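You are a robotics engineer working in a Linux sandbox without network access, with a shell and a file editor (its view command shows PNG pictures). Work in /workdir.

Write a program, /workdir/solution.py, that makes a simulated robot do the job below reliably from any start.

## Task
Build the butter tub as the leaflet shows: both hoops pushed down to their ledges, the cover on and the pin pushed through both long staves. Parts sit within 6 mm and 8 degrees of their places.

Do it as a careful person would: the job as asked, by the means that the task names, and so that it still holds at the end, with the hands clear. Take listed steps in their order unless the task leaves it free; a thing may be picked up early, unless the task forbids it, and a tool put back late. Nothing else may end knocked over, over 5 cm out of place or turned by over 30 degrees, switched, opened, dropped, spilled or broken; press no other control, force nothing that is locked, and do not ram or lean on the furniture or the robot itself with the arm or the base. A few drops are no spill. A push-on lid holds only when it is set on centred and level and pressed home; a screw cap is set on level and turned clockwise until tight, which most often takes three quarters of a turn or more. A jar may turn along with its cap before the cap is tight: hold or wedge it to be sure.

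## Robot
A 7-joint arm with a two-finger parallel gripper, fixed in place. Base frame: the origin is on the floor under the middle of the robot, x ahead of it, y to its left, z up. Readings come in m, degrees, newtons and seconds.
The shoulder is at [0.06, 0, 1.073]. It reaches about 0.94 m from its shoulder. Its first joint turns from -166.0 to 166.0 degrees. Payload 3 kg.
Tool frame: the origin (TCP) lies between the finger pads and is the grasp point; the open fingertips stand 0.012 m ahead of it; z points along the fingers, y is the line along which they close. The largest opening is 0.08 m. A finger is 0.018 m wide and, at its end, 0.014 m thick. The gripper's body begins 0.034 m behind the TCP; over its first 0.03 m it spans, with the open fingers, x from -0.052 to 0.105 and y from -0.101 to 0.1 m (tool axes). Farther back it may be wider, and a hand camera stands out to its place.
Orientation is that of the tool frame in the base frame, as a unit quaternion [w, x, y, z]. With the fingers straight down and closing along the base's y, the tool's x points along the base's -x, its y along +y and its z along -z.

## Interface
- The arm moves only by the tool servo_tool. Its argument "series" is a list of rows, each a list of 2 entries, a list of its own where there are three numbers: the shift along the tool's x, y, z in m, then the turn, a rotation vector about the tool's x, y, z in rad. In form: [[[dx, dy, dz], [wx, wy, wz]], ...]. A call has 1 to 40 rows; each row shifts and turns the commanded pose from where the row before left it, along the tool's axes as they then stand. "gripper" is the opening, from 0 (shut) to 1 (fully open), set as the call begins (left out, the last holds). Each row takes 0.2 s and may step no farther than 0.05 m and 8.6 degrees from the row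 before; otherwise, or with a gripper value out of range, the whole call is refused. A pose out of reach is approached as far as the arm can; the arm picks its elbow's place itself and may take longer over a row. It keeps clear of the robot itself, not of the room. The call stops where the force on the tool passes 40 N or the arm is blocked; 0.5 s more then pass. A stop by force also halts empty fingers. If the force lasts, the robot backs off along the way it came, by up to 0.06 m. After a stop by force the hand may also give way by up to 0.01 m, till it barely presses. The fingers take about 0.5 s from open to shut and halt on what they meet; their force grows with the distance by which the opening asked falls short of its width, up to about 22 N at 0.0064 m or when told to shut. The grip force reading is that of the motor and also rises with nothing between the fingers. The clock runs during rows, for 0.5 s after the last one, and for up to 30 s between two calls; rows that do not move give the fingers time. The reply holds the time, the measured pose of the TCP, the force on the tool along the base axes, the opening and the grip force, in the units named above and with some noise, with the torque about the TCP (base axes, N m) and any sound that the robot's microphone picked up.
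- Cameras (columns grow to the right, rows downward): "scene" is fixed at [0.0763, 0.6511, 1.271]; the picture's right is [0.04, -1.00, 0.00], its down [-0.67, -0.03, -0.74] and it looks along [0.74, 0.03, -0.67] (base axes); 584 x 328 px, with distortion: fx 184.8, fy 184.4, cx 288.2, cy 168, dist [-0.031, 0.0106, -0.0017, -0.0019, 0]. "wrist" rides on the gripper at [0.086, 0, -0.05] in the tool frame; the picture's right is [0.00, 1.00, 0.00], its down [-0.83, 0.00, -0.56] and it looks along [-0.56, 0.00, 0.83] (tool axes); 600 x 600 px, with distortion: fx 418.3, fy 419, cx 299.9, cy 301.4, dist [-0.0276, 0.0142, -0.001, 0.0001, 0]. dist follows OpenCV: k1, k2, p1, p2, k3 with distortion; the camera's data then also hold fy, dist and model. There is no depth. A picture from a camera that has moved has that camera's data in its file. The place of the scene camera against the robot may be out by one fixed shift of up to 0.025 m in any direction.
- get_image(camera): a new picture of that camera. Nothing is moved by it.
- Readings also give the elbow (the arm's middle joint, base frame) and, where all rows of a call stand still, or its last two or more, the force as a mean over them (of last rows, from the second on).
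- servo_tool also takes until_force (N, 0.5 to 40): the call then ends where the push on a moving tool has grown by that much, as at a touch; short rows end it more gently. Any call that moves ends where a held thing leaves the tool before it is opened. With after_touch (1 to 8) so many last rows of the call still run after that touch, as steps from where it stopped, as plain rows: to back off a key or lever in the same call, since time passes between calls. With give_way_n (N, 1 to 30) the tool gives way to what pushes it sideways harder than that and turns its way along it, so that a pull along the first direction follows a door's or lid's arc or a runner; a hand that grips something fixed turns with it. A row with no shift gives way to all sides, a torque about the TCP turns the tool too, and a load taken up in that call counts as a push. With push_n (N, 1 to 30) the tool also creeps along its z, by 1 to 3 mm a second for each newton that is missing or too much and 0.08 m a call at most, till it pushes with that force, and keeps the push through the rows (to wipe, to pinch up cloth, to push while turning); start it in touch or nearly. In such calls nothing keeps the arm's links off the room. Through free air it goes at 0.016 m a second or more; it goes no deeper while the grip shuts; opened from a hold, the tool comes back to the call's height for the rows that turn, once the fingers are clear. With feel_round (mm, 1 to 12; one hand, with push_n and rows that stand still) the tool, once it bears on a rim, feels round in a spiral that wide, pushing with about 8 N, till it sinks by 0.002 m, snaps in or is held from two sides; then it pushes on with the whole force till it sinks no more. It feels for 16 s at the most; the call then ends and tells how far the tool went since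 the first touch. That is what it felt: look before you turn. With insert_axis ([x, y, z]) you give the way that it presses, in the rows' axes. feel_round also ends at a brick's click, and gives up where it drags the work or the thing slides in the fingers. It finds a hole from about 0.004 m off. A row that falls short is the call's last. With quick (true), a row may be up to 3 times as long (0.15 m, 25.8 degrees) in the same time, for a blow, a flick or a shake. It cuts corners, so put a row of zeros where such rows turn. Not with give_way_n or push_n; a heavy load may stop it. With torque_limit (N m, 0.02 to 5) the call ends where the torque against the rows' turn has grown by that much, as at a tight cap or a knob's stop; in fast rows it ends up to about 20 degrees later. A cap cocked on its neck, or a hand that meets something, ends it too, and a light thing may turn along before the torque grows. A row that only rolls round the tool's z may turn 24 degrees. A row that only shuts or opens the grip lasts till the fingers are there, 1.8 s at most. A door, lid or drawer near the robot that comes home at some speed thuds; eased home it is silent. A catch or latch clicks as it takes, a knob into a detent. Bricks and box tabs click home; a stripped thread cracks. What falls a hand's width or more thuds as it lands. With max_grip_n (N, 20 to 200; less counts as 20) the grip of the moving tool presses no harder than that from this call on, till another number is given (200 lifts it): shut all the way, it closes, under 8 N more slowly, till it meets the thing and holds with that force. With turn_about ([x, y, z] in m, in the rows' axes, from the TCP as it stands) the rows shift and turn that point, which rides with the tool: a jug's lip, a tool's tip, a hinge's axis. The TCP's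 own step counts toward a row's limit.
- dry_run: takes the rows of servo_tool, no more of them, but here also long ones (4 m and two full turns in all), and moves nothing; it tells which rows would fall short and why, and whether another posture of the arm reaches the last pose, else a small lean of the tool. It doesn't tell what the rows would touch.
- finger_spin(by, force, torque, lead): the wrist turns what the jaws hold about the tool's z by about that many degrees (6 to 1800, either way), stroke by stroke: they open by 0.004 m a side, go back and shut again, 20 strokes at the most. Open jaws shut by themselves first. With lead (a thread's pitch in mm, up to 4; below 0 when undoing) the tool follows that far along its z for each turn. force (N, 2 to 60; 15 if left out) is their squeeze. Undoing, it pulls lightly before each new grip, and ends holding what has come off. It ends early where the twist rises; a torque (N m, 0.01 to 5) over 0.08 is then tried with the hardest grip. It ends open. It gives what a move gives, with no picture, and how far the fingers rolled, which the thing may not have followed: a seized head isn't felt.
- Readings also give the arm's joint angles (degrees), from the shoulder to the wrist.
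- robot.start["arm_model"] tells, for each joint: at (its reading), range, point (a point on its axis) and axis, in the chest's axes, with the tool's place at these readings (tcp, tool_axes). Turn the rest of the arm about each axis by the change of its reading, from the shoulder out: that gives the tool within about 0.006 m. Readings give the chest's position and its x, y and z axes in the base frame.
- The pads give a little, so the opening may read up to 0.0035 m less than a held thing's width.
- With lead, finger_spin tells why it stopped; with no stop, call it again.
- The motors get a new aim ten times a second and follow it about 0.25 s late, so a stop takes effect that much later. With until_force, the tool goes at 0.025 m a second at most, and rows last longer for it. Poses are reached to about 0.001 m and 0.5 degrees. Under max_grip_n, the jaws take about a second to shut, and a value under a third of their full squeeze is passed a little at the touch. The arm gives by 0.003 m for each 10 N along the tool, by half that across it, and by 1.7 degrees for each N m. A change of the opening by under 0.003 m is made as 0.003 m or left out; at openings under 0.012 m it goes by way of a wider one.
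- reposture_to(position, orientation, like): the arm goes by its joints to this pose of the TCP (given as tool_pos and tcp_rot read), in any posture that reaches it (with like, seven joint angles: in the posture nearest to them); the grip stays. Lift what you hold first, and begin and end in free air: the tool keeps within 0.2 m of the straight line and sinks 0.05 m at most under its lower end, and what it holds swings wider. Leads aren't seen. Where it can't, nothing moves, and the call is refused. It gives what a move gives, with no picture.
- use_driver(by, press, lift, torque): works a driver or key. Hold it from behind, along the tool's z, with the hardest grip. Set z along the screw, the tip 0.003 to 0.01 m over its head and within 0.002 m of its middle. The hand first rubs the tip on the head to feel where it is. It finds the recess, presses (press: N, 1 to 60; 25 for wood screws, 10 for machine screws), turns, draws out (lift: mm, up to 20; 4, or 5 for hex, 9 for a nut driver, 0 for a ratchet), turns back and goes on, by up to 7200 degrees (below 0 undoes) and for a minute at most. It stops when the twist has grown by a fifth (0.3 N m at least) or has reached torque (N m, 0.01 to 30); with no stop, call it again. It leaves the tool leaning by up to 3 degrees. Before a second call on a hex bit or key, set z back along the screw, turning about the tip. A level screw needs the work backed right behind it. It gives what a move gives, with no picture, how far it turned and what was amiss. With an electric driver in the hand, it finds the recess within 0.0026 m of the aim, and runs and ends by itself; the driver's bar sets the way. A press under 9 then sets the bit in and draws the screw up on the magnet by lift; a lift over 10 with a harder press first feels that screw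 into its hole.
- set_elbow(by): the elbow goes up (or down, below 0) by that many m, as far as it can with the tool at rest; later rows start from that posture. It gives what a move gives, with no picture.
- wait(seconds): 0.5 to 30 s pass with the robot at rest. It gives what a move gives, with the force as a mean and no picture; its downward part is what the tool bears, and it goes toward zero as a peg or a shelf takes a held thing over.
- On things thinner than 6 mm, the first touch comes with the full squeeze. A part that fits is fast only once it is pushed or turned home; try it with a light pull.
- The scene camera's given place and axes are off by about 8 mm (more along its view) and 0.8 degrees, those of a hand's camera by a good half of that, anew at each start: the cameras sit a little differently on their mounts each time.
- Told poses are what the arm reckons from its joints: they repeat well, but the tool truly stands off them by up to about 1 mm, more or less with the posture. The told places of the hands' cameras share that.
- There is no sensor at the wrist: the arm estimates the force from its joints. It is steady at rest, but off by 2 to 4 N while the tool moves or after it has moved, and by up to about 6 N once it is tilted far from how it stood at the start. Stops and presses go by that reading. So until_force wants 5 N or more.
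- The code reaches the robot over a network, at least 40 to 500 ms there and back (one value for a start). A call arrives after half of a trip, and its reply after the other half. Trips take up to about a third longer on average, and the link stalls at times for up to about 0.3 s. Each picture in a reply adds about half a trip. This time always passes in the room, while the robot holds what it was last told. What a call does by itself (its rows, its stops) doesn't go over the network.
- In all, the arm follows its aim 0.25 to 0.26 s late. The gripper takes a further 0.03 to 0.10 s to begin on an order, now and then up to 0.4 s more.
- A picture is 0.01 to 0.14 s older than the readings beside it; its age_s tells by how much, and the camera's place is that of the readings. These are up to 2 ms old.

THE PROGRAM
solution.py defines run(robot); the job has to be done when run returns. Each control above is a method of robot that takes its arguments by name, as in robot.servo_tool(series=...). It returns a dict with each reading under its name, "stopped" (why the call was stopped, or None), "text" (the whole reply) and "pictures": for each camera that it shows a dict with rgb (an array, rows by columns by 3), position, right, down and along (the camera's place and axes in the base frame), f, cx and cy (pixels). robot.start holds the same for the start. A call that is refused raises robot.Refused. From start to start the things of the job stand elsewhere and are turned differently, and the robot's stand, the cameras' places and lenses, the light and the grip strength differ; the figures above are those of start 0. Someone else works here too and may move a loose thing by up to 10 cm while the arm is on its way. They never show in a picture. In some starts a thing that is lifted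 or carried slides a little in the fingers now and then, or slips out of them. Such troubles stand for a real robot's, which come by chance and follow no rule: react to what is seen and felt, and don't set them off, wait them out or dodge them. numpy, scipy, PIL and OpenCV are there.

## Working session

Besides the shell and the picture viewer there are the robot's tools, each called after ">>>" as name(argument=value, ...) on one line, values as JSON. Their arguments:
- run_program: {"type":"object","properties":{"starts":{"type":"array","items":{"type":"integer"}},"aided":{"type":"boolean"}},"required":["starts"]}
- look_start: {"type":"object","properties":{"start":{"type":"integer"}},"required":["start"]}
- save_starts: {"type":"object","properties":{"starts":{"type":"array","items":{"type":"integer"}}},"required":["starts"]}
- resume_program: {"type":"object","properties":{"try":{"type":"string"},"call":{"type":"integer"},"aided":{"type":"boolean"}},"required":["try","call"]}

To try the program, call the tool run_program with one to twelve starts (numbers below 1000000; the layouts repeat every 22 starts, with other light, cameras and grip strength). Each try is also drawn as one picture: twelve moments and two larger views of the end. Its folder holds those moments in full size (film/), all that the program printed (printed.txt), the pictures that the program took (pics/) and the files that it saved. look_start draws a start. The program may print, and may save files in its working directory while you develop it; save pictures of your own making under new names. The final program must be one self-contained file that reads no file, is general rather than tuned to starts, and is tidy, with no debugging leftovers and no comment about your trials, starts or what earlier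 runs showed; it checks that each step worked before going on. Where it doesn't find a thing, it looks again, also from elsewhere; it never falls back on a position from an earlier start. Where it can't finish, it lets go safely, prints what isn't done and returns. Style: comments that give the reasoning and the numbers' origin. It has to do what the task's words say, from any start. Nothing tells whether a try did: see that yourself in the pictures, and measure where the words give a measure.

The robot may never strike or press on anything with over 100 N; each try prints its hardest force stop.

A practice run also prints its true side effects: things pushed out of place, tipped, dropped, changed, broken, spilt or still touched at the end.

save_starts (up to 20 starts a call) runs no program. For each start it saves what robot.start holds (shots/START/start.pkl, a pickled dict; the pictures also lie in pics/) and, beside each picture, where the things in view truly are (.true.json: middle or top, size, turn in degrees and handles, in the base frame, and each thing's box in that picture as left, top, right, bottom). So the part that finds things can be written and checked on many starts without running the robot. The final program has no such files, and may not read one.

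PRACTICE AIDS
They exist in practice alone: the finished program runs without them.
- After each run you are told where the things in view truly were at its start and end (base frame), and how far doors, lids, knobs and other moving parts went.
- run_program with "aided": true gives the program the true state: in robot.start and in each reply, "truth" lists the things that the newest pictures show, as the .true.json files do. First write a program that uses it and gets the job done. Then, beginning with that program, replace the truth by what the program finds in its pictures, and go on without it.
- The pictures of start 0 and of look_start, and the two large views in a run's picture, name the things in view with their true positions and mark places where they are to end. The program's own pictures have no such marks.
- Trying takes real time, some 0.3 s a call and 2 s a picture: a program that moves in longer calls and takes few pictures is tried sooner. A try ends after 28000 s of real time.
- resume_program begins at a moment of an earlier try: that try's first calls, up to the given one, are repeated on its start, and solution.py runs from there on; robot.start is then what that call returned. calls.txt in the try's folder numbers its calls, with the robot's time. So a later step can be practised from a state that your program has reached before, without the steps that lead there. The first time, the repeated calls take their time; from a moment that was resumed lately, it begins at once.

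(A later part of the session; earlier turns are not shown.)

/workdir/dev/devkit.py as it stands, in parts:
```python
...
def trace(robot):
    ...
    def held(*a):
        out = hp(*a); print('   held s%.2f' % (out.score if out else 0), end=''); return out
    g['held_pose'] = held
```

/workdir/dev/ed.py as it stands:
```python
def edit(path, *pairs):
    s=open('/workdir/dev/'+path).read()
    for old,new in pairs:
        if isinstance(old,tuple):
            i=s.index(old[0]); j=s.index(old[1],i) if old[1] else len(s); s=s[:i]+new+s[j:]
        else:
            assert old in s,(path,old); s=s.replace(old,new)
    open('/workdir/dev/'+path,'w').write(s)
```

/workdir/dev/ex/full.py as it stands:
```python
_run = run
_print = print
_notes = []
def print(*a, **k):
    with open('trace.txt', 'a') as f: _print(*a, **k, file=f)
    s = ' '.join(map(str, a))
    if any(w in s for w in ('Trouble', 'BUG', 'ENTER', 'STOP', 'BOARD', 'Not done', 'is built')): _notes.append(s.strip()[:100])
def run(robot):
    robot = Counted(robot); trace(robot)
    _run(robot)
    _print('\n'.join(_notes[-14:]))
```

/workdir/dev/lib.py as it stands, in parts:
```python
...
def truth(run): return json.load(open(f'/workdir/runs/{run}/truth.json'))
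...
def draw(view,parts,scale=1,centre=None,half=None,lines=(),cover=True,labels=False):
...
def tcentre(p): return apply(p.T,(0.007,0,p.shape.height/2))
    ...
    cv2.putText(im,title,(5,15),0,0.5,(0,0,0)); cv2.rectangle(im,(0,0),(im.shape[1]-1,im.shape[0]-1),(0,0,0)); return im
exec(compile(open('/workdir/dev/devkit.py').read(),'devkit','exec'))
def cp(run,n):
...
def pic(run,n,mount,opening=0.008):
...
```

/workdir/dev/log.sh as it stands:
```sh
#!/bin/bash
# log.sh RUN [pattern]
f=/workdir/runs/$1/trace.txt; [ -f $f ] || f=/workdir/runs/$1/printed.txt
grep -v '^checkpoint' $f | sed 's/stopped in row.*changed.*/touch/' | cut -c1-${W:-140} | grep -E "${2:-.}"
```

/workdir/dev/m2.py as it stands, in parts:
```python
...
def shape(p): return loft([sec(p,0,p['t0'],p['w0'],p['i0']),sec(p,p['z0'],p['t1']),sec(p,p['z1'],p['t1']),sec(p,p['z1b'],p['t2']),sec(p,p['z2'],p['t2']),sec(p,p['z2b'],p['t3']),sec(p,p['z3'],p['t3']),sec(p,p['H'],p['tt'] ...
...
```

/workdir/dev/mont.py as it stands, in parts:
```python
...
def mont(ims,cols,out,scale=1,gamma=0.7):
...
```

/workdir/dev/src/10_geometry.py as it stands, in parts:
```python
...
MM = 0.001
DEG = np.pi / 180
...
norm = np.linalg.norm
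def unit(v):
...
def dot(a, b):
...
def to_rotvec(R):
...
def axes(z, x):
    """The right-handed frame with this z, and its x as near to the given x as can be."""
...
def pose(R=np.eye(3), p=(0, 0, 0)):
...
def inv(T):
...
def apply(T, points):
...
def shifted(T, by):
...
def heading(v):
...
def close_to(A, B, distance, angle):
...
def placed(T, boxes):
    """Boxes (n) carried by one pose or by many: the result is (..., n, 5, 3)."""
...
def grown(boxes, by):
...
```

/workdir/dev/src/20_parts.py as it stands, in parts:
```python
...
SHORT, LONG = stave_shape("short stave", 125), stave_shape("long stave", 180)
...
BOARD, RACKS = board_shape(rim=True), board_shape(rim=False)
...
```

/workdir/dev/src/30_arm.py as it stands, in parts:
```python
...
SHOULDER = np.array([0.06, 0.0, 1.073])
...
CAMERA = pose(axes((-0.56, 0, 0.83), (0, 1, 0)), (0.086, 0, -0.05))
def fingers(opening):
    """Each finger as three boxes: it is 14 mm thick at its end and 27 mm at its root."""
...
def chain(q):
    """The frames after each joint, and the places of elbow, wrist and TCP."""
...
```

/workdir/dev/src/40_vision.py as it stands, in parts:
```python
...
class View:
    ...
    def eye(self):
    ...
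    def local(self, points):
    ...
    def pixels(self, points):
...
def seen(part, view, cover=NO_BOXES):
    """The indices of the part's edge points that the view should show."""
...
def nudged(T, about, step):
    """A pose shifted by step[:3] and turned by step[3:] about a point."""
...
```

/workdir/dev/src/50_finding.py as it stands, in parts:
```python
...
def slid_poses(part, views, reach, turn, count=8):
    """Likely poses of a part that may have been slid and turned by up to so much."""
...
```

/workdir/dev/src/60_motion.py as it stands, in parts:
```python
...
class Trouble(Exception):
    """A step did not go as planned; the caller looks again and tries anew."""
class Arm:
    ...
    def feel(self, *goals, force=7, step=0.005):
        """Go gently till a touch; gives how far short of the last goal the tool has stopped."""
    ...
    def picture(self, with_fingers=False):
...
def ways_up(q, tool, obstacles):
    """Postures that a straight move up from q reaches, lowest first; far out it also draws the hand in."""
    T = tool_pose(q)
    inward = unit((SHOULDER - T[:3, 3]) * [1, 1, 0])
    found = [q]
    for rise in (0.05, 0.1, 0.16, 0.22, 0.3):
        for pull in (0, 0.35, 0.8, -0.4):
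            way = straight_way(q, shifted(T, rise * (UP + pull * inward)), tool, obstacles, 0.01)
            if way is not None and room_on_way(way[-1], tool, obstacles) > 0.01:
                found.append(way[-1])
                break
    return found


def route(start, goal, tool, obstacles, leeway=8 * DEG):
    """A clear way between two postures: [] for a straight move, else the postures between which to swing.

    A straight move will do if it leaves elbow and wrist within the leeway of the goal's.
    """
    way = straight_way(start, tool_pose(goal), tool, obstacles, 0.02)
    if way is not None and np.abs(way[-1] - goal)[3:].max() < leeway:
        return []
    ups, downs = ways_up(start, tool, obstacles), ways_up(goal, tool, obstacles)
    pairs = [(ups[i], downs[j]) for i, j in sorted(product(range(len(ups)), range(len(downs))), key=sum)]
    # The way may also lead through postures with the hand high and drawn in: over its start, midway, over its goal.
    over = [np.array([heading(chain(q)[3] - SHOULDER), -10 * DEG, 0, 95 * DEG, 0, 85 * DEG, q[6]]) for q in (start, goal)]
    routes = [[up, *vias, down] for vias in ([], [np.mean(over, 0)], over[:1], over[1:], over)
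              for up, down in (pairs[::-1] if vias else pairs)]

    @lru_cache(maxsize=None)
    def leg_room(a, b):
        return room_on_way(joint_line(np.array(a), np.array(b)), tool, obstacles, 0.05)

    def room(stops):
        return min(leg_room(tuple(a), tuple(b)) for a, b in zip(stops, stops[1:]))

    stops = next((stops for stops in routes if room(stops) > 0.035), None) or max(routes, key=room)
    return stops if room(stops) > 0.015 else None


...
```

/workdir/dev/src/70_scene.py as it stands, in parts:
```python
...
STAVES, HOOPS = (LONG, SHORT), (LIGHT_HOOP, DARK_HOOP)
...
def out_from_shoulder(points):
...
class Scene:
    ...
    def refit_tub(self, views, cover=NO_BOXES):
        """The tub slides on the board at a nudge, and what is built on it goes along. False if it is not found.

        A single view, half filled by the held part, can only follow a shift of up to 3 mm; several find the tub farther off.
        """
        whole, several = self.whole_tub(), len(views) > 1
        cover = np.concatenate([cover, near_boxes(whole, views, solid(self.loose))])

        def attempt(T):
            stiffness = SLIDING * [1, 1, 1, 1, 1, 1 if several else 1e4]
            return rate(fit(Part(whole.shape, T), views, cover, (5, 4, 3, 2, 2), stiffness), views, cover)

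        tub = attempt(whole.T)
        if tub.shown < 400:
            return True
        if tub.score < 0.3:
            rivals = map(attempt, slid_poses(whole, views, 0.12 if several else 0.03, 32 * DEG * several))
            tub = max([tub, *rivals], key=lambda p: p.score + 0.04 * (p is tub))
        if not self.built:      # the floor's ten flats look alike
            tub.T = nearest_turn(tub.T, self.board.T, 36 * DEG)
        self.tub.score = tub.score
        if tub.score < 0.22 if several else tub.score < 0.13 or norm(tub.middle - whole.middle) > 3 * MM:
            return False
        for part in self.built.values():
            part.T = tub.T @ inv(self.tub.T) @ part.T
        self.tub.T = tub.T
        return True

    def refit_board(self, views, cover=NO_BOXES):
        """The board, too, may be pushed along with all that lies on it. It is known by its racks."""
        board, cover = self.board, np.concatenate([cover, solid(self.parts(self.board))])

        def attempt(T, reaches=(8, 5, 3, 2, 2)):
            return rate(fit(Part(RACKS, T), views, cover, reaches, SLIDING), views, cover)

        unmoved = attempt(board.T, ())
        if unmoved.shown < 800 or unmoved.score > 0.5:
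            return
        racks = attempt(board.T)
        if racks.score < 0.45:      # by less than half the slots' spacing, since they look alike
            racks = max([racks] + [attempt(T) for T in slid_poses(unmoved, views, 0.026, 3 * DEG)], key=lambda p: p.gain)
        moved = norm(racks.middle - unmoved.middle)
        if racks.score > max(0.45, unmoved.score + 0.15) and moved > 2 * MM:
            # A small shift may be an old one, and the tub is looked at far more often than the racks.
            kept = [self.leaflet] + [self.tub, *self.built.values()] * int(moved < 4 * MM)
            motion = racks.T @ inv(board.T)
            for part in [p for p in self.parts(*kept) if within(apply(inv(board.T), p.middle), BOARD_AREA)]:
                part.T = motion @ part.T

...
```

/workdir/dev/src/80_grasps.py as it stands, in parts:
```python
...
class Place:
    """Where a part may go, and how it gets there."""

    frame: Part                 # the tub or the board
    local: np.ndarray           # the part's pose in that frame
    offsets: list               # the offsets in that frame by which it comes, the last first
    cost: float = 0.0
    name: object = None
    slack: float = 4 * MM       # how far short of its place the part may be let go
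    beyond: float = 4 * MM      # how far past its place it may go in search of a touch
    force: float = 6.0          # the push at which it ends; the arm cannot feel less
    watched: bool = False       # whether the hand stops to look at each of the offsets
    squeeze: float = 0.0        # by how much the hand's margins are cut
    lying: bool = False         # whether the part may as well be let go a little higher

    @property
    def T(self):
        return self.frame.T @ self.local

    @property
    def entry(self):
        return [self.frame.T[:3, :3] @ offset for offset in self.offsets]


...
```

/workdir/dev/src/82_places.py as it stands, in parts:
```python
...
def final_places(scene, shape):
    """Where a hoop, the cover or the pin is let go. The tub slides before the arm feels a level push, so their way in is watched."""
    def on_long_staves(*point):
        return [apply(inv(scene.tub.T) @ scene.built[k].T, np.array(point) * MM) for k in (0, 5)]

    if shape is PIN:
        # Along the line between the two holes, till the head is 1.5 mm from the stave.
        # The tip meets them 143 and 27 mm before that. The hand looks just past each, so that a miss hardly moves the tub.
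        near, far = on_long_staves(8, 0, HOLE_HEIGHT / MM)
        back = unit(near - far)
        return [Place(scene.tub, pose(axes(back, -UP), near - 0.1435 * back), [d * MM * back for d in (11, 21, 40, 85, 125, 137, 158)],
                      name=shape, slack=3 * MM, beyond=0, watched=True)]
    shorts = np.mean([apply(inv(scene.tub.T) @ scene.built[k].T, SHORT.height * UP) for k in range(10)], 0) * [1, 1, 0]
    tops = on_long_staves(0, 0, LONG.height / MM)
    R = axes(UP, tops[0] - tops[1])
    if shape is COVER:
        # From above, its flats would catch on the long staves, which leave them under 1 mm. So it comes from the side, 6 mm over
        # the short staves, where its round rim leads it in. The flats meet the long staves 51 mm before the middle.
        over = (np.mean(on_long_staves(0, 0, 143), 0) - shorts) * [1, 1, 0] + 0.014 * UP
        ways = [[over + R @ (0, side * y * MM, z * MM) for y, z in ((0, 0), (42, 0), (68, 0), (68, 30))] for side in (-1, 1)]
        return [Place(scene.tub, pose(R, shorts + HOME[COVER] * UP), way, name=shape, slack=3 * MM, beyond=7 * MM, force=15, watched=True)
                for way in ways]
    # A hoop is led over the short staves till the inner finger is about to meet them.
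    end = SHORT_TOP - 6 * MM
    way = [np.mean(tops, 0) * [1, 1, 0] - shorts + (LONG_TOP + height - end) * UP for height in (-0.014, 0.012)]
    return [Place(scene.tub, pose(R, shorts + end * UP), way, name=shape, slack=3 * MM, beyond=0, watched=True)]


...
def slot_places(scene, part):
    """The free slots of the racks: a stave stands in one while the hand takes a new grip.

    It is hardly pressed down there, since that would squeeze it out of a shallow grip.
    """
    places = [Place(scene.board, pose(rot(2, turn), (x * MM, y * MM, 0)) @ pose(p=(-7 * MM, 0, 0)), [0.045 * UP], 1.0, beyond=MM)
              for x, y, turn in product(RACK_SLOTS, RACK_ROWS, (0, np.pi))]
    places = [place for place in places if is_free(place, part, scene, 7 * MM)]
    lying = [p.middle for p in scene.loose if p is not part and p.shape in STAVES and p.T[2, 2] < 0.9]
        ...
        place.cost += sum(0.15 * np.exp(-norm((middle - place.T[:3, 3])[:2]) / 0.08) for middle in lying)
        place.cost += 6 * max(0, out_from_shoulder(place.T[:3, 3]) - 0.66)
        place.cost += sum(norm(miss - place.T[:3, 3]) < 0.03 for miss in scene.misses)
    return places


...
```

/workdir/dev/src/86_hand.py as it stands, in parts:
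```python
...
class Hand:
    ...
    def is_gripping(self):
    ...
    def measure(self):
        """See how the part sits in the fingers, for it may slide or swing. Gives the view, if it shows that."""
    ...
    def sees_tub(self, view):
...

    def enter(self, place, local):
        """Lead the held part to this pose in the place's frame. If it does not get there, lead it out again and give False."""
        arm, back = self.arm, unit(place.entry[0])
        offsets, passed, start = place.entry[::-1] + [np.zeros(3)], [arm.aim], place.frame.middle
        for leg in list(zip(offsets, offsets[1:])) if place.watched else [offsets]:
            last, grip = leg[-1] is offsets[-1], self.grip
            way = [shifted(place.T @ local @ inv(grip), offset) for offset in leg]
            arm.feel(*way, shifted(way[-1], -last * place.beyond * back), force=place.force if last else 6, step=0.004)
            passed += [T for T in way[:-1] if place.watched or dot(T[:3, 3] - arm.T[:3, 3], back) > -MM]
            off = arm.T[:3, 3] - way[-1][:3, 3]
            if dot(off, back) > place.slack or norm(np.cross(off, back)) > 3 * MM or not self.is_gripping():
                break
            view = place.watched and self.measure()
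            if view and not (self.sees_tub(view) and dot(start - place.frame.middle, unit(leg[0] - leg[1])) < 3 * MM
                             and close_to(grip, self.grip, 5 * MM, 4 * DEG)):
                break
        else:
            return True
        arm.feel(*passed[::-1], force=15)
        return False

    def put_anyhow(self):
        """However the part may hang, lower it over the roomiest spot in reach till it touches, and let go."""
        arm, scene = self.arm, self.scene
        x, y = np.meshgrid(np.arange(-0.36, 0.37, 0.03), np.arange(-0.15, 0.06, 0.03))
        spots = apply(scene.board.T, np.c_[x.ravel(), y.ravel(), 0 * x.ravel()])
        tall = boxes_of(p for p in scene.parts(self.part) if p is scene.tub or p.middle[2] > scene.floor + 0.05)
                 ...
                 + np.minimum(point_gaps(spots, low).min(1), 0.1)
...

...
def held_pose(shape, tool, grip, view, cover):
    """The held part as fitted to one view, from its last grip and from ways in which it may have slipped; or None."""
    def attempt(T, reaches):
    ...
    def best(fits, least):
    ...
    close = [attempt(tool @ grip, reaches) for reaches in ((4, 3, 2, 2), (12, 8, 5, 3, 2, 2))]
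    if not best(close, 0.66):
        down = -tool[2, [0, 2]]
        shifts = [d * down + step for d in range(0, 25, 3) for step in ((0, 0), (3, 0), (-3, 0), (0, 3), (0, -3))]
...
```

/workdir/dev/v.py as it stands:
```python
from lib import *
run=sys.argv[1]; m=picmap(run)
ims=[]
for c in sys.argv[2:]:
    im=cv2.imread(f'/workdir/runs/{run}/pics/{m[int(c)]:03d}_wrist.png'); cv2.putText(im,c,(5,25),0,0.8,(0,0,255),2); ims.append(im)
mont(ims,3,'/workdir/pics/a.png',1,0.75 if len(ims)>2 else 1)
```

```bash
cd /workdir/dev; W=150 ./log.sh 038_start16 'MOVE|take|held|Trouble|ENTER' | head -90; python v.py 038_start15 301 305 315 340
```

```text
[114 t153 c44] MOVE short stave (-110,-40,63) up [0. 0. 1.] -> None (-265,-135,62) c1.5
  take w11 at [ 6.  0. 96.] way [ 0.  0. -1.] down -1.00 
   held s0.79   [131 t179 c45] in hand gap 10.0 True [-1.5 -0.3 -0.4] [-0.2  0.8 -0.4]
  [132 t180 c45] STOP servo_tool [-1.1 -0.1  0. ] stopped in row 2: the held thing left the tool; the commanded pose is now the measured one
[160 t208 c49] Trouble: the short stave slipped out of the fingers
[160 t208 c50] MOVE short stave (-68,-8,37) up [0.96 0.09 0.26] -> None (-320,5,62) c2.1
  take w40 at [13.  0. 93.] way [-0.57  0.   -0.82] down -0.77 
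   held s0.77   [178 t235 c50] in hand gap 39.0 True [ 0.5 -0.5  0.2] [-0.4  0.3 -0.1]
   held s0.70   [182 t242 c50] in hand gap 39.0 True [ 0.5  0.4 -0.6] [-0.1  0.1  0.1]
[185 t249 c51] MOVE short stave (45,-111,6) up [-0.99  0.07 -0.07] -> None (-265,5,62) c3.5
[192 t259 c52] Trouble: seen closely, the short stave cannot be taken as planned
[192 t259 c53] MOVE short stave (45,-111,6) up [-0.99  0.08 -0.07] -> None (165,-150,6) c4.6
  take w38 at [ -7.   0. 105.] way [0.98 0.   0.21] down -0.99 shallow
   held s0.94   [204 t277 c54] in hand gap 36.0 True [-0.2  0.4 -0.5] [-0.4  1.  -4.5]
   held s0.82   [208 t282 c54] in hand gap 35.8 True [ 0.9 -0.6  0.1] [0.1 0.1 0.4]
[211 t291 c55] MOVE long stave (-470,-149,3) up [-0.92  0.38 -0.09] -> 5 (-64,-0,95) c2.3
  take w36 at [ -3.   3. 153.] way [ 0.88 -0.32 -0.34] down -0.91 shallow
   held s0.87   [229 t317 c55] in hand gap 35.0 True [0.1 0.2 0.1] [ 0.1 -0.  -0. ]
   held s0.85   [235 t325 c56] in hand gap 35.0 True [-0.6 -0.3  0.3] [ 0. -0.  0.]
[250 t348 c58] MOVE short stave (-368,152,11) up [ 0.83 -0.55 -0.09] -> None (290,25,7) c5.0
  take w40 at [19. -1. 65.] way [-0.97  0.09  0.21] down -0.88 shallow
   held s0.82   [269 t377 c59] in hand gap 38.6 True [1.2 2.9 0.8] [-0.1 -0.2 -2.5]
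  [271 t381 c59] STOP reposture_to [-0.2  0.6  1.8] the held thing left the tool; the commanded pose is now the measured one
[301 t412 c62] Trouble: the short stave slipped out of the fingers
[301 t412 c63] MOVE short stave (-499,-116,3) up [ 0.92 -0.4   0.  ] -> None (-155,-135,62) c3.0
  take w38 at [ 14.   0. 108.] way [-1.  0. -0.] down -1.00 shallow
   held s0.76   [318 t439 c64] in hand gap 36.8 True [0.5 0.7 0.5] [ 0.5 -0.1  0.5]
   held s0.73   [323 t446 c64] in hand gap 36.2 True [-2.3 -1.2  0. ] [-0.2  0.4  7.9]
  [325 t450 c64] STOP reposture_to [-2.7 -1.7 -0.8] the held thing left the tool; the commanded pose is now the measured one
[351 t476 c68] Trouble: the short stave slipped out of the fingers
[351 t476 c70] MOVE short stave (-289,105,5) up [-0.99  0.07 -0.14] -> None (290,25,6) c4.6
  take w40 at [-3.  0. 74.] way [0.98 0.   0.21] down -0.99 shallow
  [371 t507 c70] STOP servo_tool [-0.2  0.2  0. ] stopped in row 1: the held thing left the tool; the commanded pose is now the measured one
[398 t541 c74] Trouble: the short stave slipped out of the fingers
[398 t541 c76] MOVE short stave (-298,112,5) up [-0.98  0.08 -0.19] -> None (390,-100,6) c4.5
  take w42 at [-0.  0. 24.] way [ 0.98  0.   -0.17] down -0.93 shallow
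   held s0.96   [418 t574 c76] in hand gap 40.6 True [-0.9 -1.2  1.7] [-0.7 -0.  -1.2]
  [419 t577 c77] STOP servo_tool [-1.3  0.8  0.3] stopped in row 8: the held thing left the tool; the commanded pose is now the measured one
[444 t605 c80] Trouble: the short stave slipped out of the fingers
[444 t605 c82] MOVE short stave (-433,-167,5) up [-0.95 -0.22 -0.22] -> None (290,25,6) c4.7
[450 t619 c82] Trouble: seen closely, the short stave cannot be taken as planned
[450 t619 c84] MOVE short stave (-324,-88,21) up [-0.96  0.06  0.26] -> None (-265,-135,62) c2.5
  take w38 at [  1.   0. 111.] way [ 0.86 -0.06 -0.5 ] down -0.96 
   held s0.75   [467 t643 c85] in hand gap 37.2 True [-0.1  0.  -0.7] [-0.1 -0.2  0.8]
   held s0.87   [470 t648 c85] in hand gap 37.2 True [0.1 0.1 0.2] [-0.   0.2 -0.1]
[473 t655 c87] MOVE short stave (-320,6,62) up [-0.  0.  1.] -> None (-265,5,62) c1.8
  take w11 at [ 6.  0. 96.] way [ 0.  0. -1.] down -1.00 
   held s0.80   [494 t683 c87] in hand gap 10.0 True [-0.9  0.3 -0.5] [-0.4  0.8 -0.3]
   held s0.79   [499 t691 c87] in hand gap 10.0 True [-1.  -0.6  0.5] [ 0.2  0.2 -0. ]
[502 t698 c88] MOVE long stave (-420,69,5) up [-1.    0.07 -0.06] -> None (-320,-135,90) c2.1
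  take w40 at [-3.  0. 89.] way [ 0.94  0.   -0.34] down -0.92 shallow
   held s0.82   [521 t721 c89] in hand gap 38.8 True [-0.7  0.4 -0.2] [-0.1  0.2  2.1]
   held s0.31   [526 t728 c89] in hand gap 37.2 True [ 0.2 -0.1 -0. ] [-0.  -0.1  0.7]
  [528 t733 c89] ENTER FAILED
   held s0.30   [530 t734 c90] in hand gap 37.2 True [-0.2  0.4 -0.1] [-0.   0.  -1.3]
  [532 t739 c90] ENTER FAILED
   held s0.30   [535 t740 c90] in hand gap 37.2 True [ 0.3  0.1 -0.3] [-0.   0.1 -1.6]
  [537 t745 c90] ENTER FAILED
   held s0.34   [540 t747 c91] in hand gap 37.2 True [-0.1  0.2  0.1] [-0.  -0.1  0.1]
  [542 t752 c91] ENTER FAILED
   held s0.37   [544 t753 c91] in hand gap 37.2 True [0.1 0.  0.1] [ 0.1  0.  -0.2]
  [546 t758 c91] ENTER FAILED
   held s0.37   [548 t758 c92] in hand gap 37.0 True [0.8 0.4 0.2] [ 0.2 -0.3  0.5]
  [550 t763 c92] ENTER FAILED
[550 t763 c92] Trouble: the long stave does not go in
   held s0.34   [552 t764 c92] in hand gap 37.0 True [-0.5 -0.5  0.1] [-0.1  0.2  0.1]
  [554 t769 c92] ENTER FAILED
   held s0.32   [556 t770 c92] in hand gap 37.0 True [ 1.4  0.8 -0.3] [ 0.1 -0.2  3.3]
   held s0.69   [559 t772 c93] in hand gap 37.0 True [-0.9  0.1  8. ] [-0.4  0.7 -2.2]
   held s0.68   [562 t774 c93] in hand gap 37.0 True [ 0.2 -0.8 -0.2] [-0.1  0.   2.5]
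  [564 t778 c93] ENTER FAILED
   held s0.63   [567 t780 c93] in hand gap 37.0 True [-0.5 -1.4  0.5] [0.  0.2 7.4]
   held s0.85   [570 t782 c93] in hand gap 37.0 True [-1.  -1.5 -7.8] [0. 0. 7.]
[570 t782 c93] Trouble: held as it is, the long stave cannot be put there
[570 t782 c94] Trouble: held as it is, the long stave cannot be put thereTraceback (most recent call last):
  File "/workdir/dev/v.py", line 5, in <module>
    im=cv2.imread(f'/workdir/runs/{run}/pics/{m[int(c)]:03d}_wrist.png'); cv2.putText(im,c,(5,25),0,0.8,(0,0,255),2); ims.append(im)
                                              ~^^^^^^^^
KeyError: 301
```

```bash
cd /workdir/dev; cat > t4.py <<'E'
from lib import *
ims=[]
def case(run,n,calls,at,way):
    job=cp(run,n); cal=job.arm.calibration
    Q={c:(np.array(q)*DEG,g) for c,q,g in map(json.loads,open(f'/workdir/runs/{run}/q.txt'))}
    tr=dict(map(json.loads,open(f'/workdir/runs/{run}/truth.txt')))
    out=[]
    for c in calls:
        v=pic(run,c,cal,None); tool=v.T@inv(CAMERA@cal.mount)
        out.append((c,v,tool,Q[c][1],min([x for x in tr[c] if 'stave' in x['name']],key=lambda x:norm(tool[:3,3]-x['centre']))))
    c,v,tool,g,x=out[0]
    cover=placed(tool,grown(fingers(g+MM),-0.5*MM))
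    grips=[inv(pose(axes(way,(0,0,s)),np.array(at)*MM)) for s in (1,-1)]
    grip=min(grips,key=lambda G:norm(apply(tool@G,LONG.middle)-x['centre']))
    return grip,out
if __name__=='__main__':
  for args in (('038_start15',288,(305,311,314,346),(-3,1,71),(0.94,-0.07,-0.34)),('038_start16',502,(521,526,530,559),(-3,0,89),(0.94,0,-0.34))):
    grip,out=case(*args)
    for c,v,tool,g,x in out:
        cover=placed(tool,grown(fingers(g+MM),-0.5*MM))
        h=held_pose(LONG,tool,grip,v,cover); G=inv(tool)@h.T; D=inv(grip)@G; grip=G
        print(c,'s%.2f'%h.score,(D[:3,3]*1e3).round(1),(to_rotvec(D[:3,:3])/DEG).round(1),((tcentre(h)-x['centre'])*1e3).round(1),x.get('turn'),x['tilt'],heading(h.T[:3,0])/DEG)
        ims.append(draw(v,[h]))
  mont(ims,4,'/workdir/pics/a.png',1,0.75)
E
python t4.py
```

```text
305 s0.64 [0.2 0.2 2.3] [ 0.  -0.6 -0.5] [-2.7  0.3 -0.5] None 93 -72.13556316088217
311 s0.67 [ 0.   0.2 -0.3] [-0.1 -0.  -0.8] [-0.4  0.1  2. ] None 0 -44.97624629659992
314 s0.68 [ 0.1 -0.1 -1.8] [-0.  -0.   0.1] [-0.6 -0.5  0.3] None 0 -34.28026776277977
346 s0.74 [-0.9 -1.2 -0. ] [-0.7  1.3  2.1] [-0.1 -0.3 -0.3] None 0 -31.209485552923304
521 s0.82 [-0.9 -0.5 -0. ] [-0.  -0.4  1.9] [ 0.4 -0.1  0.4] None 93 -25.187901851565904
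526 s0.33 [-0.2 -0.7  0.2] [-0.1  0.1  3.9] [-0.3  0.6  0.8] None 0 -41.115595605830144
530 s0.37 [ 1.3 -0.7  0.1] [ 0.2 -0.5  9. ] [-0.2  0.7  1. ] None 0 -32.57272076138574
559 s0.81 [-1.3 -0.9 -0.4] [-0.3  0.8  3.4] [-0.2  0.   0.4] None 1 -30.08046905426241
```

View /workdir/pics/a.png

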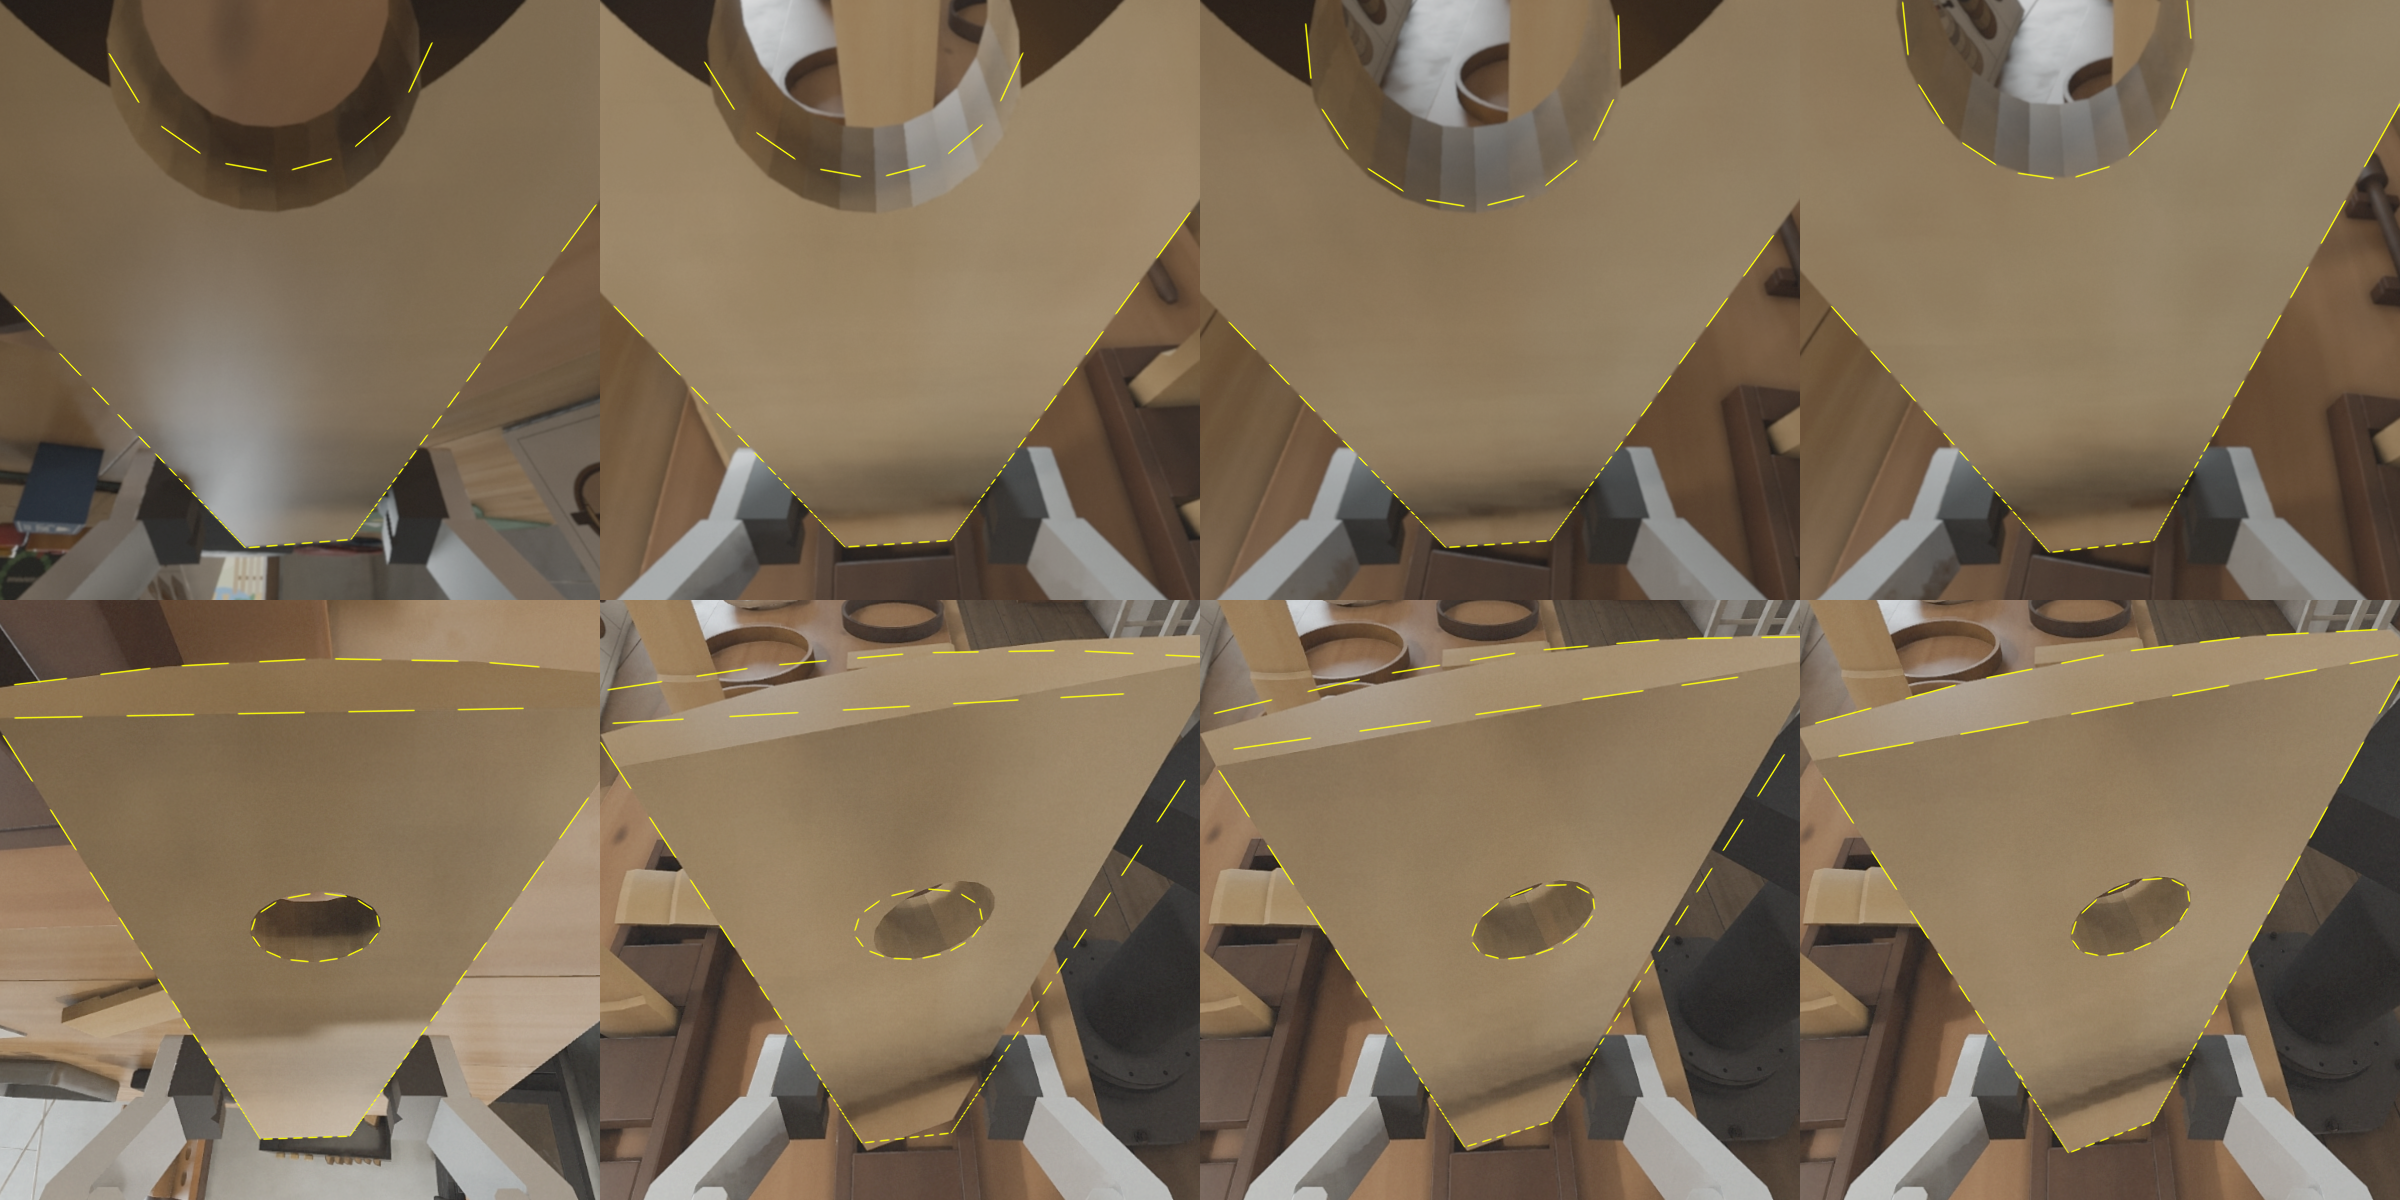

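```bash
cd /workdir/dev; cat > e1.py <<'E'
from ed import edit
edit('src/86_hand.py',
("""    if not best(close, 0.66):
        down""","""    if shape in STAVES and not best(close, 0.78):
        # It may roll over its bevels, and at its end near the camera a millimetre is a dozen pixels.
        close += [attempt(tool @ grip @ nudged(np.eye(4), shape.middle, np.array([0, 0, along * MM, 0, 0, roll * DEG])),
                          (30, 20, 14, 9, 6, 4, 3, 2, 2)) for roll in (0, -7, 7, -14, 14, -21, 21) for along in (0, -2.5, 2.5)]
    if not best(close, 0.66):
        down"""))
edit('src/60_motion.py',
("for rise in (0.05, 0.1, 0.16, 0.22, 0.3):","for rise in (0.03, 0.06, 0.09, 0.12, 0.15, 0.19, 0.24, 0.3):"),
("""    pairs = [(ups[i], downs[j]) for i, j in sorted(product(range(len(ups)), range(len(downs))), key=sum)]
""","""    # The lower the way, the less far a part falls if it slips.
    pairs = sorted(product(ups, downs), key=lambda pair: norm(chain(np.array(pair))[3][:, 2] - SHOULDER[2] + 0.35))
"""),
("room(stops) > 0.035), None)","room(stops) > 0.028), None)"))
edit('src/82_places.py',
("""        place.cost += 6 * max(0, out_from_shoulder(place.T[:3, 3]) - 0.66)
""","""        place.cost += 6 * max(0, out_from_shoulder(place.T[:3, 3]) - 0.66)
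        place.cost += 0.3 * (place.local[1, 3] < -0.1)      # what slips over the front rack may bounce off the table
"""))
edit('devkit.py',
("""        out = hp(*a); print(""","""        shape, tool, grip, view, cover = a
        with open('held.pkl', 'ab') as f: pickle.dump((robot.n, shape.name, tool, grip, cover, view.T), f)
        out = hp(*a); print("""))
E
python e1.py; time python t4.py
```

```text
305 s0.71 [ 0.3  0.5 -0.3] [ 0.  -0.7 -1.5] [-0.3 -0.5 -0.3] None 93 -64.98990809180492
311 s0.75 [ 0.1 -0.3 -0. ] [-0.1 -0.   0.8] [-0.4 -0.  -0.3] None 0 -44.46644354174618
314 s0.74 [-0.  0. -0.] [0. 0. 0.] [-0.7 -0.6 -0.2] None 0 -33.856354127350315
346 s0.74 [-1.  -1.1  0.5] [-0.7  1.3  1.7] [-0.1 -0.3 -0.3] None 0 -31.208679575167398
521 s0.82 [-0.9 -0.5 -0. ] [-0.  -0.4  1.9] [ 0.4 -0.1  0.4] None 93 -25.190595735110445
526 s0.80 [ 0.8 -2.1 -0.1] [-0.  0. 16.] [0.  0.2 0.5] None 0 -29.033937436847634
530 s0.83 [-0.1 -0.   0. ] [-0.   0.1  0.1] [-0.3  0.7  0.5] None 0 -29.4322121160727
559 s0.81 [-0.6 -0.2  0. ] [-0.1  0.4  0.2] [-0.2  0.   0.4] None 1 -30.07049023218952
real	0m1.749s
user	0m1.633s
sys	0m0.158s
```

```bash
cd /workdir/dev; for r in 038_start12 038_start13 038_start14 038_start17; do echo == $r; W=130 ./log.sh $r | sed -n '/MOVE pin/,$p' | grep -E 'held|tub |ENTER|feel|Trouble' | sed 's/ t[0-9]* c[0-9]*//; s/in hand gap//' | head -34; done
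```

```text
== 038_start12
   held s0.82   [1195]  18.6 True [1.3 0.6 0.2] [ 0.2 -0.1 -0. ]
   held s0.85   [1200]  18.6 True [ 1.1  0.1 -0. ] [ 0.  -0.4 -0. ]
   tub True s0.81 [-0.2  0.3  0. ] [-0. -0.  0.]
   held s0.82   [1203]  18.6 True [ 0.1 -0.6  0.2] [-0.1 -0.2  0. ]
   tub True s0.76 [ 0.  -0.1 -0. ] [-0. -0.  0.]
   held s0.84   [1206]  18.6 True [-0.3  0.1  0.1] [-0.   0.3 -0. ]
   tub True s0.66 [0.1 0.  0. ] [-0. -0.  0.]
   held s0.78   [1209]  18.6 True [ 0.   0.4 -0.1] [-0.  0. -0.]
   tub True s0.59 [-0.1  0.3  0. ] [-0. -0.  0.]
   feel short 1.6 F [ 0.  -3.8  2. ] None
   held s0.66   [1212]  18.6 True [ 4.7 -0.2  0.2] [ 0.1 -2.3 -0. ]
   tub True s0.46 [-0.1 -0.1  0. ] [-0. -0.  0.]
   held s0.66   [1215]  18.6 True [-5.6 -0.  -0.4] [-0.1  1.7 -0. ]
   tub True s0.27 [-1.5  0.2  0. ] [ 0. -0.  0.]
   feel short 1.8 F [-1.7 -1.4  3.6] None
  [1216] ENTER FAILED
   held s0.84   [1219]  18.6 True [ 1.2 -0.5  0.1] [-0.1 -0.2  0. ]
   tub True s0.29 [-0.7  0.2  0. ] [0. 0. 0.]
   held s0.76   [1222]  18.6 True [ 0.6  0.3 -0. ] [0.1 0.3 0. ]
   tub False s0.47 [0. 0. 0.] [0. 0. 0.]
  [1223] ENTER FAILED
   held s0.83   [1226]  18.6 True [-0.4  0.4  0.2] [0.  0.2 0. ]
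   tub True s0.31 [-0.6  0.8  0. ] [0. 0. 0.]
   held s0.80   [1229]  18.6 True [ 0.6 -0.2 -0.2] [-0.  -0.1  0. ]
   tub False s0.44 [0. 0. 0.] [0. 0. 0.]
  [1230] ENTER FAILED
   held s0.83   [1233]  18.6 True [-0.5  0.1  0.1] [-0.   0.1 -0. ]
   tub True s0.31 [-0.2  0.2  0. ] [-0. -0.  0.]
   held s0.79   [1236]  18.6 True [-0.1 -0.2  0.1] [0. 0. 0.]
   tub True s0.39 [ 1.1 -1.3 -0. ] [0. 0. 0.]
   held s0.80   [1239]  18.6 True [ 0.1 -0.  -0.1] [-0.   0.1 -0. ]
   tub True s0.34 [-1.1 -0.4 -0. ] [-0.  0. -0.]
   held s0.78   [1242]  18.6 True [ 0.7 -0.2 -0.2] [-0.  -0.4  0. ]
   tub False s0.44 [0. 0. 0.] [0. 0. 0.]
== 038_start13
   held s0.73   [942]  18.7 True [ 0.5 -0.8 -0.3] [-0.8  0.  -0. ]
   held s0.77   [947]  18.7 True [0.1 0.4 0.1] [ 0.1 -0.1 -0. ]
   tub True s0.74 [0.1 0.4 0. ] [0. 0. 0.]
   held s0.75   [950]  18.7 True [-0.2 -0.2 -0.1] [0.  0.2 0. ]
   tub True s0.64 [-0.1 -0.2 -0. ] [0. 0. 0.]
   held s0.78   [953]  18.7 True [0.5 0.7 0. ] [ 0.  -0.3 -0. ]
   tub True s0.61 [-0.1  0.2  0. ] [-0.  0.  0.]
   held s0.71   [956]  18.7 True [ 0.4 -0.5  0.1] [ 0.  -0.1 -0. ]
   tub True s0.49 [ 0.1 -0.4 -0. ] [-0.  0.  0.]
   held s0.72   [959]  18.7 True [ 1.6  0.3 -0. ] [-0.1 -0.6  0. ]
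   tub True s0.40 [0.2 0.6 0. ] [-0.  0.  0.]
   feel short 1.5 F [-1.6 -1.3 -1.5] None
   held s0.76   [962]  18.7 True [-1.7  0.5 -0.1] [0.2 0.6 0. ]
   tub True s0.33 [-0.2 -0.1 -0. ] [0. 0. 0.]
   held s0.71   [965]  18.7 True [-0.9  0.1  0.2] [0.  0.4 0. ]
   tub True s0.41 [ 0.2  0.  -0. ] [0. 0. 0.]
   held s0.68   [968]  18.7 True [ 3.1 -0.2  0. ] [-0.  -1.1  0. ]
   tub True s0.35 [ 0.2 -0.1 -0. ] [-0.  0.  0.]
   feel short 1.9 F [ 0.8  0.  -1.5] None
   tub True s0.41 [-0.7 -0.2 -0. ] [-0.  0.  0.]
   tub True s0.50 [ 0.1 -0.  -0. ] [ 0. -0.  0.]
The tub is built.
== 038_start14
   held s0.72   [1065]  18.5 True [0.1 0.5 0.7] [ 0.5 -0.1 -0. ]
   held s0.85   [1070]  18.5 True [-0.   0.2 -0. ] [0.1 0.1 0. ]
   tub True s0.75 [-0.1  0.   0. ] [-0. -0.  0.]
   held s0.79   [1073]  18.5 True [-0.   0.  -0.3] [-0. -0.  0.]
   tub True s0.74 [-0.1  0.1  0. ] [-0.  0.  0.]
   held s0.81   [1076]  18.5 True [0.4 0.1 0.2] [-0.  -0.2  0. ]
   tub True s0.73 [0.1 0.  0. ] [-0. -0. -0.]
   held s0.73   [1079]  18.5 True [-0.1 -0.2  0. ] [0. 0. 0.]
   tub True s0.64 [0.1 0.  0. ] [-0. -0.  0.]
   held s0.74   [1082]  18.5 True [-0.5  0.  -0.3] [-0.1  0.2 -0. ]
   tub True s0.52 [ 0.1  0.  -0. ] [-0.  0.  0.]
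   feel short 1.5 F [ 3.4 -1.6  2. ] None
   held s0.73   [1085]  18.5 True [0.7 0.1 0.2] [-0.  -0.3  0. ]
   tub True s0.51 [ 0.1  0.  -0. ] [0. 0. 0.]
   held s0.74   [1088]  18.5 True [-0.4 -0.5  0.1] [-0.   0.2 -0. ]
   tub True s0.55 [ 0.  -0.3 -0. ] [0. 0. 0.]
   held s0.74   [1091]  18.5 True [ 1.5 -0.2  0.1] [ 0.  -0.5 -0. ]
   tub True s0.50 [0.1 0.  0. ] [0. 0. 0.]
   tub True s0.53 [-0.4  0.2 -0. ] [0. 0. 0.]
   tub True s0.54 [ 0.  0. -0.] [ 0. -0. -0.]
The tub is built.
== 038_start17
   feel short 0.7 F [-0.7  0.2  1.6] touch
   held s0.81   [1184]  9.0 True [ 0.2 -0.9  0.1] [-0.2  0.3 -0. ]
   held s0.85   [1187]  9.0 True [-0.2 -0.2  0. ] [0.2 0.  0. ]
   feel short 3.3 F [ 1.1 -1.2  0.9] touch
   tub True s0.50 [-0. -0. -0.] [-0. -0. -0.]
   tub True s0.49 [ 0.  0. -0.] [-0. -0. -0.]
   feel short 0.7 F [-1.9  0.5  3.3] touch
   held s0.74   [1221]  18.6 True [-4.  -0.6 -1.2] [-0.4  0.8 -0. ]
   held s0.73   [1227]  18.6 True [ 0.8  0.2 -0.9] [ 0.  -0.3 -0. ]
   tub True s0.49 [0. 0. 0.] [0. 0. 0.]
   held s0.74   [1230]  18.6 True [-0.2 -0.1  0.2] [0.  0.1 0. ]
   tub True s0.49 [0. 0. 0.] [0. 0. 0.]
   held s0.76   [1233]  18.6 True [-0.2  0.1  0.2] [0.  0.1 0. ]
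   tub True s0.49 [0. 0. 0.] [0. 0. 0.]
   held s0.75   [1236]  18.6 True [ 0.1  0.5 -0.1] [ 0.  -0.1 -0. ]
   tub True s0.49 [0. 0. 0.] [0. 0. 0.]
   held s0.55   [1239]  18.6 True [-0.3 -0.5 -0.3] [-0.   0.1 -0. ]
   tub True s0.39 [-0.1  0.6  0. ] [ 0. -0. -0.]
   held s0.58   [1242]  18.6 True [ 2.7  0.5 -4.8] [ 0.1 -1.7 -0. ]
   tub True s0.38 [-0.2 -0.  -0. ] [ 0.  0. -0.]
   feel short 2.2 F [-0.4  0.   0.1] None
  [1243] ENTER FAILED
   held s0.68   [1246]  18.6 True [-2.4  0.2  4.9] [0.  1.6 0. ]
   held s0.75   [1249]  18.6 True [ 0.5 -0.2  0.1] [ 0.  -0.1 -0. ]
   tub True s0.38 [0. 0. 0.] [0. 0. 0.]
   held s0.74   [1252]  18.6 True [-0.6  0.1  0.1] [-0.   0.2 -0. ]
   tub True s0.38 [0. 0. 0.] [0. 0. 0.]
   held s0.73   [1255]  18.6 True [0.6 0.2 0.1] [ 0.1 -0.2 -0. ]
   tub True s0.38 [0. 0. 0.] [0. 0. 0.]
   held s0.74   [1258]  18.6 True [-0.3 -0.4  0.1] [-0.   0.1 -0. ]
   tub True s0.38 [0. 0. 0.] [0. 0. 0.]
   feel short 1.9 F [-1.1  1.2 -0.4] None
   held s0.59   [1261]  18.6 True [-0.5  0.1 -0.3] [-0.   0.1 -0. ]
   tub True s0.44 [0.3 0.4 0. ] [-0. -0. -0.]
```

```bash
cd /workdir/dev; cat > e1.py <<'E'
from ed import edit
edit('src/86_hand.py',
(("    def enter(self, place, local):","    def put_anyhow"),'''    def enter(self, place, local):
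        """Lead the held part to this pose in the place's frame. If it does not get there, lead it out again and give False."""
        arm, back = self.arm, unit(place.entry[0])
        offsets, passed, start, tub_seen = place.entry[::-1] + [np.zeros(3)], [arm.aim], place.frame.middle, True
        for leg in list(zip(offsets, offsets[1:])) if place.watched else [offsets]:
            last, grip = leg[-1] is offsets[-1], self.grip
            way = [shifted(place.T @ local @ inv(grip), offset) for offset in leg]
            arm.feel(*way, shifted(way[-1], -last * place.beyond * back), force=place.force if last else 6, step=0.004)
            passed += [T for T in way[:-1] if place.watched or dot(T[:3, 3] - arm.T[:3, 3], back) > -MM]
            off = arm.T[:3, 3] - way[-1][:3, 3]
            if dot(off, back) > place.slack or norm(np.cross(off, back)) > 3 * MM or not self.is_gripping():
                break
            if place.watched:
                view = arm.picture(with_fingers=True) if norm(leg[-1]) < place.hidden else self.measure()
                tub_seen = not view or self.sees_tub(view)
                pushed = dot(start - place.frame.middle, unit(leg[0] - leg[1]))
                if not tub_seen or pushed > 3 * MM or not close_to(grip, self.grip, 5 * MM, 4 * DEG):
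                    break
        else:
            return True
        arm.feel(*passed[::-1], force=15)
        if not tub_seen:
            raise Trouble("the tub has moved")
        return False

'''))
edit('src/80_grasps.py',
("""    squeeze: float = 0.0        # by""","""    hidden: float = 0.0         # from how near its place on the part is too hidden to be measured in the fingers
    squeeze: float = 0.0        # by"""))
edit('src/82_places.py',("name=shape, slack=3 * MM, beyond=0, watched=True)]\n    shorts","name=shape, slack=3 * MM, beyond=0, watched=True, hidden=0.06)]\n    shorts"))
edit('src/70_scene.py',
("""        if tub.score < 0.3:
            rivals = map(attempt, slid_poses(whole, views, 0.12 if several else 0.03, 32 * DEG * several))
            tub = max([tub, *rivals], key=lambda p: p.score + 0.04 * (p is tub))
""","""        if tub.score < (0.3 if several else 0.45):
            rivals = map(attempt, slid_poses(whole, views, 0.12 if several else 0.03, 32 * DEG * several))
            tub = max([tub, *rivals], key=lambda p: p.score + (0.04 if tub.score < 0.3 else 0.08) * (p is tub))
"""),
("""        moved = norm(racks.middle - unmoved.middle)
        if racks.score > max(0.45, unmoved.score + 0.15) and moved > 2 * MM:""",
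"""        points = RACKS.points[np.concatenate([seen(unmoved, view, cover) for view in views])]
        moved = norm(apply(racks.T, points) - apply(unmoved.T, points), axis=1).mean()
        if racks.score > max(0.45, unmoved.score + 0.15) and moved > 1.5 * MM:"""),
("int(moved < 4 * MM)","int(moved < 3 * MM)"))
E
python e1.py; python build.py ex/full.py
```

```text
(no output)
```

>>> run_program(starts=[15,16,18,19,20,21,0,7], aided=true)

```text
start 15: the simulator could not run this start; take another

start 16: the program did not end by itself; ended at 91 s after 84 calls; force stops 0; side effects: none; picture: runs/039_start16/film.png
truly, at the start (base frame, m): long stave middle [0.205, 0.741, 0.735], turned 92.0 degrees; short stave middle [0.162, 0.563, 0.751], turned -150.0 degrees; short stave middle [0.295, 0.506, 0.757], turned -135.0 degrees; short stave middle [0.406, 0.286, 0.736], turned 91.0 degrees; short stave middle [0.346, 0.445, 0.792], turned 102.0 degrees; long stave middle [0.014, 0.623, 0.733], turned -51.0 degrees; short stave middle [0.3, 0.764, 0.741], turned -12.0 degrees; short stave middle [0.031, 0.585, 0.735], turned -63.0 degrees; short stave middle [0.018, 0.667, 0.734], turned 122.0 degrees; short stave middle [0.315, 0.679, 0.736], turned -139.0 degrees; light hoop middle [0.594, 0.29, 0.738], turned -45.0 degrees; dark hoop middle [0.561, 0.088, 0.738], turned 125.0 degrees; tub cover middle [0.759, 0.153, 0.746], turned 156.0 degrees; locking pin middle [0.33, 0.292, 0.747], turned -45.0 degrees; stave board middle [0.417, 0.361, 0.736], turned -45.0 degrees; tub bottom middle [0.453, 0.396, 0.744], turned -45.0 degrees
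truly, at the end (base frame, m): long stave middle [0.205, 0.741, 0.735], turned 92.0 degrees; short stave middle [0.162, 0.563, 0.751], turned -150.0 degrees; short stave middle [0.295, 0.506, 0.757], turned -135.0 degrees; short stave middle [0.406, 0.286, 0.736], turned 91.0 degrees; short stave middle [0.346, 0.445, 0.792], turned 102.0 degrees; long stave middle [0.014, 0.623, 0.733], turned -51.0 degrees; short stave middle [0.3, 0.764, 0.741], turned -12.0 degrees; short stave middle [0.031, 0.585, 0.735], turned -63.0 degrees; short stave middle [0.018, 0.667, 0.734], turned 122.0 degrees; short stave middle [0.315, 0.679, 0.736], turned -139.0 degrees; light hoop middle [0.594, 0.29, 0.738], turned -45.0 degrees; dark hoop middle [0.561, 0.088, 0.738], turned 125.0 degrees; tub cover middle [0.759, 0.153, 0.746], turned 156.0 degrees; locking pin middle [0.33, 0.292, 0.747], turned -45.0 degrees

start 18: the simulator could not run this start; take another

start 19: the simulator could not run this start; take another

start 20: the simulator could not run this start; take another

start 21: the simulator could not run this start; take another

start 0: the simulator could not run this start; take another

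start 7: the simulator could not run this start; take another
```

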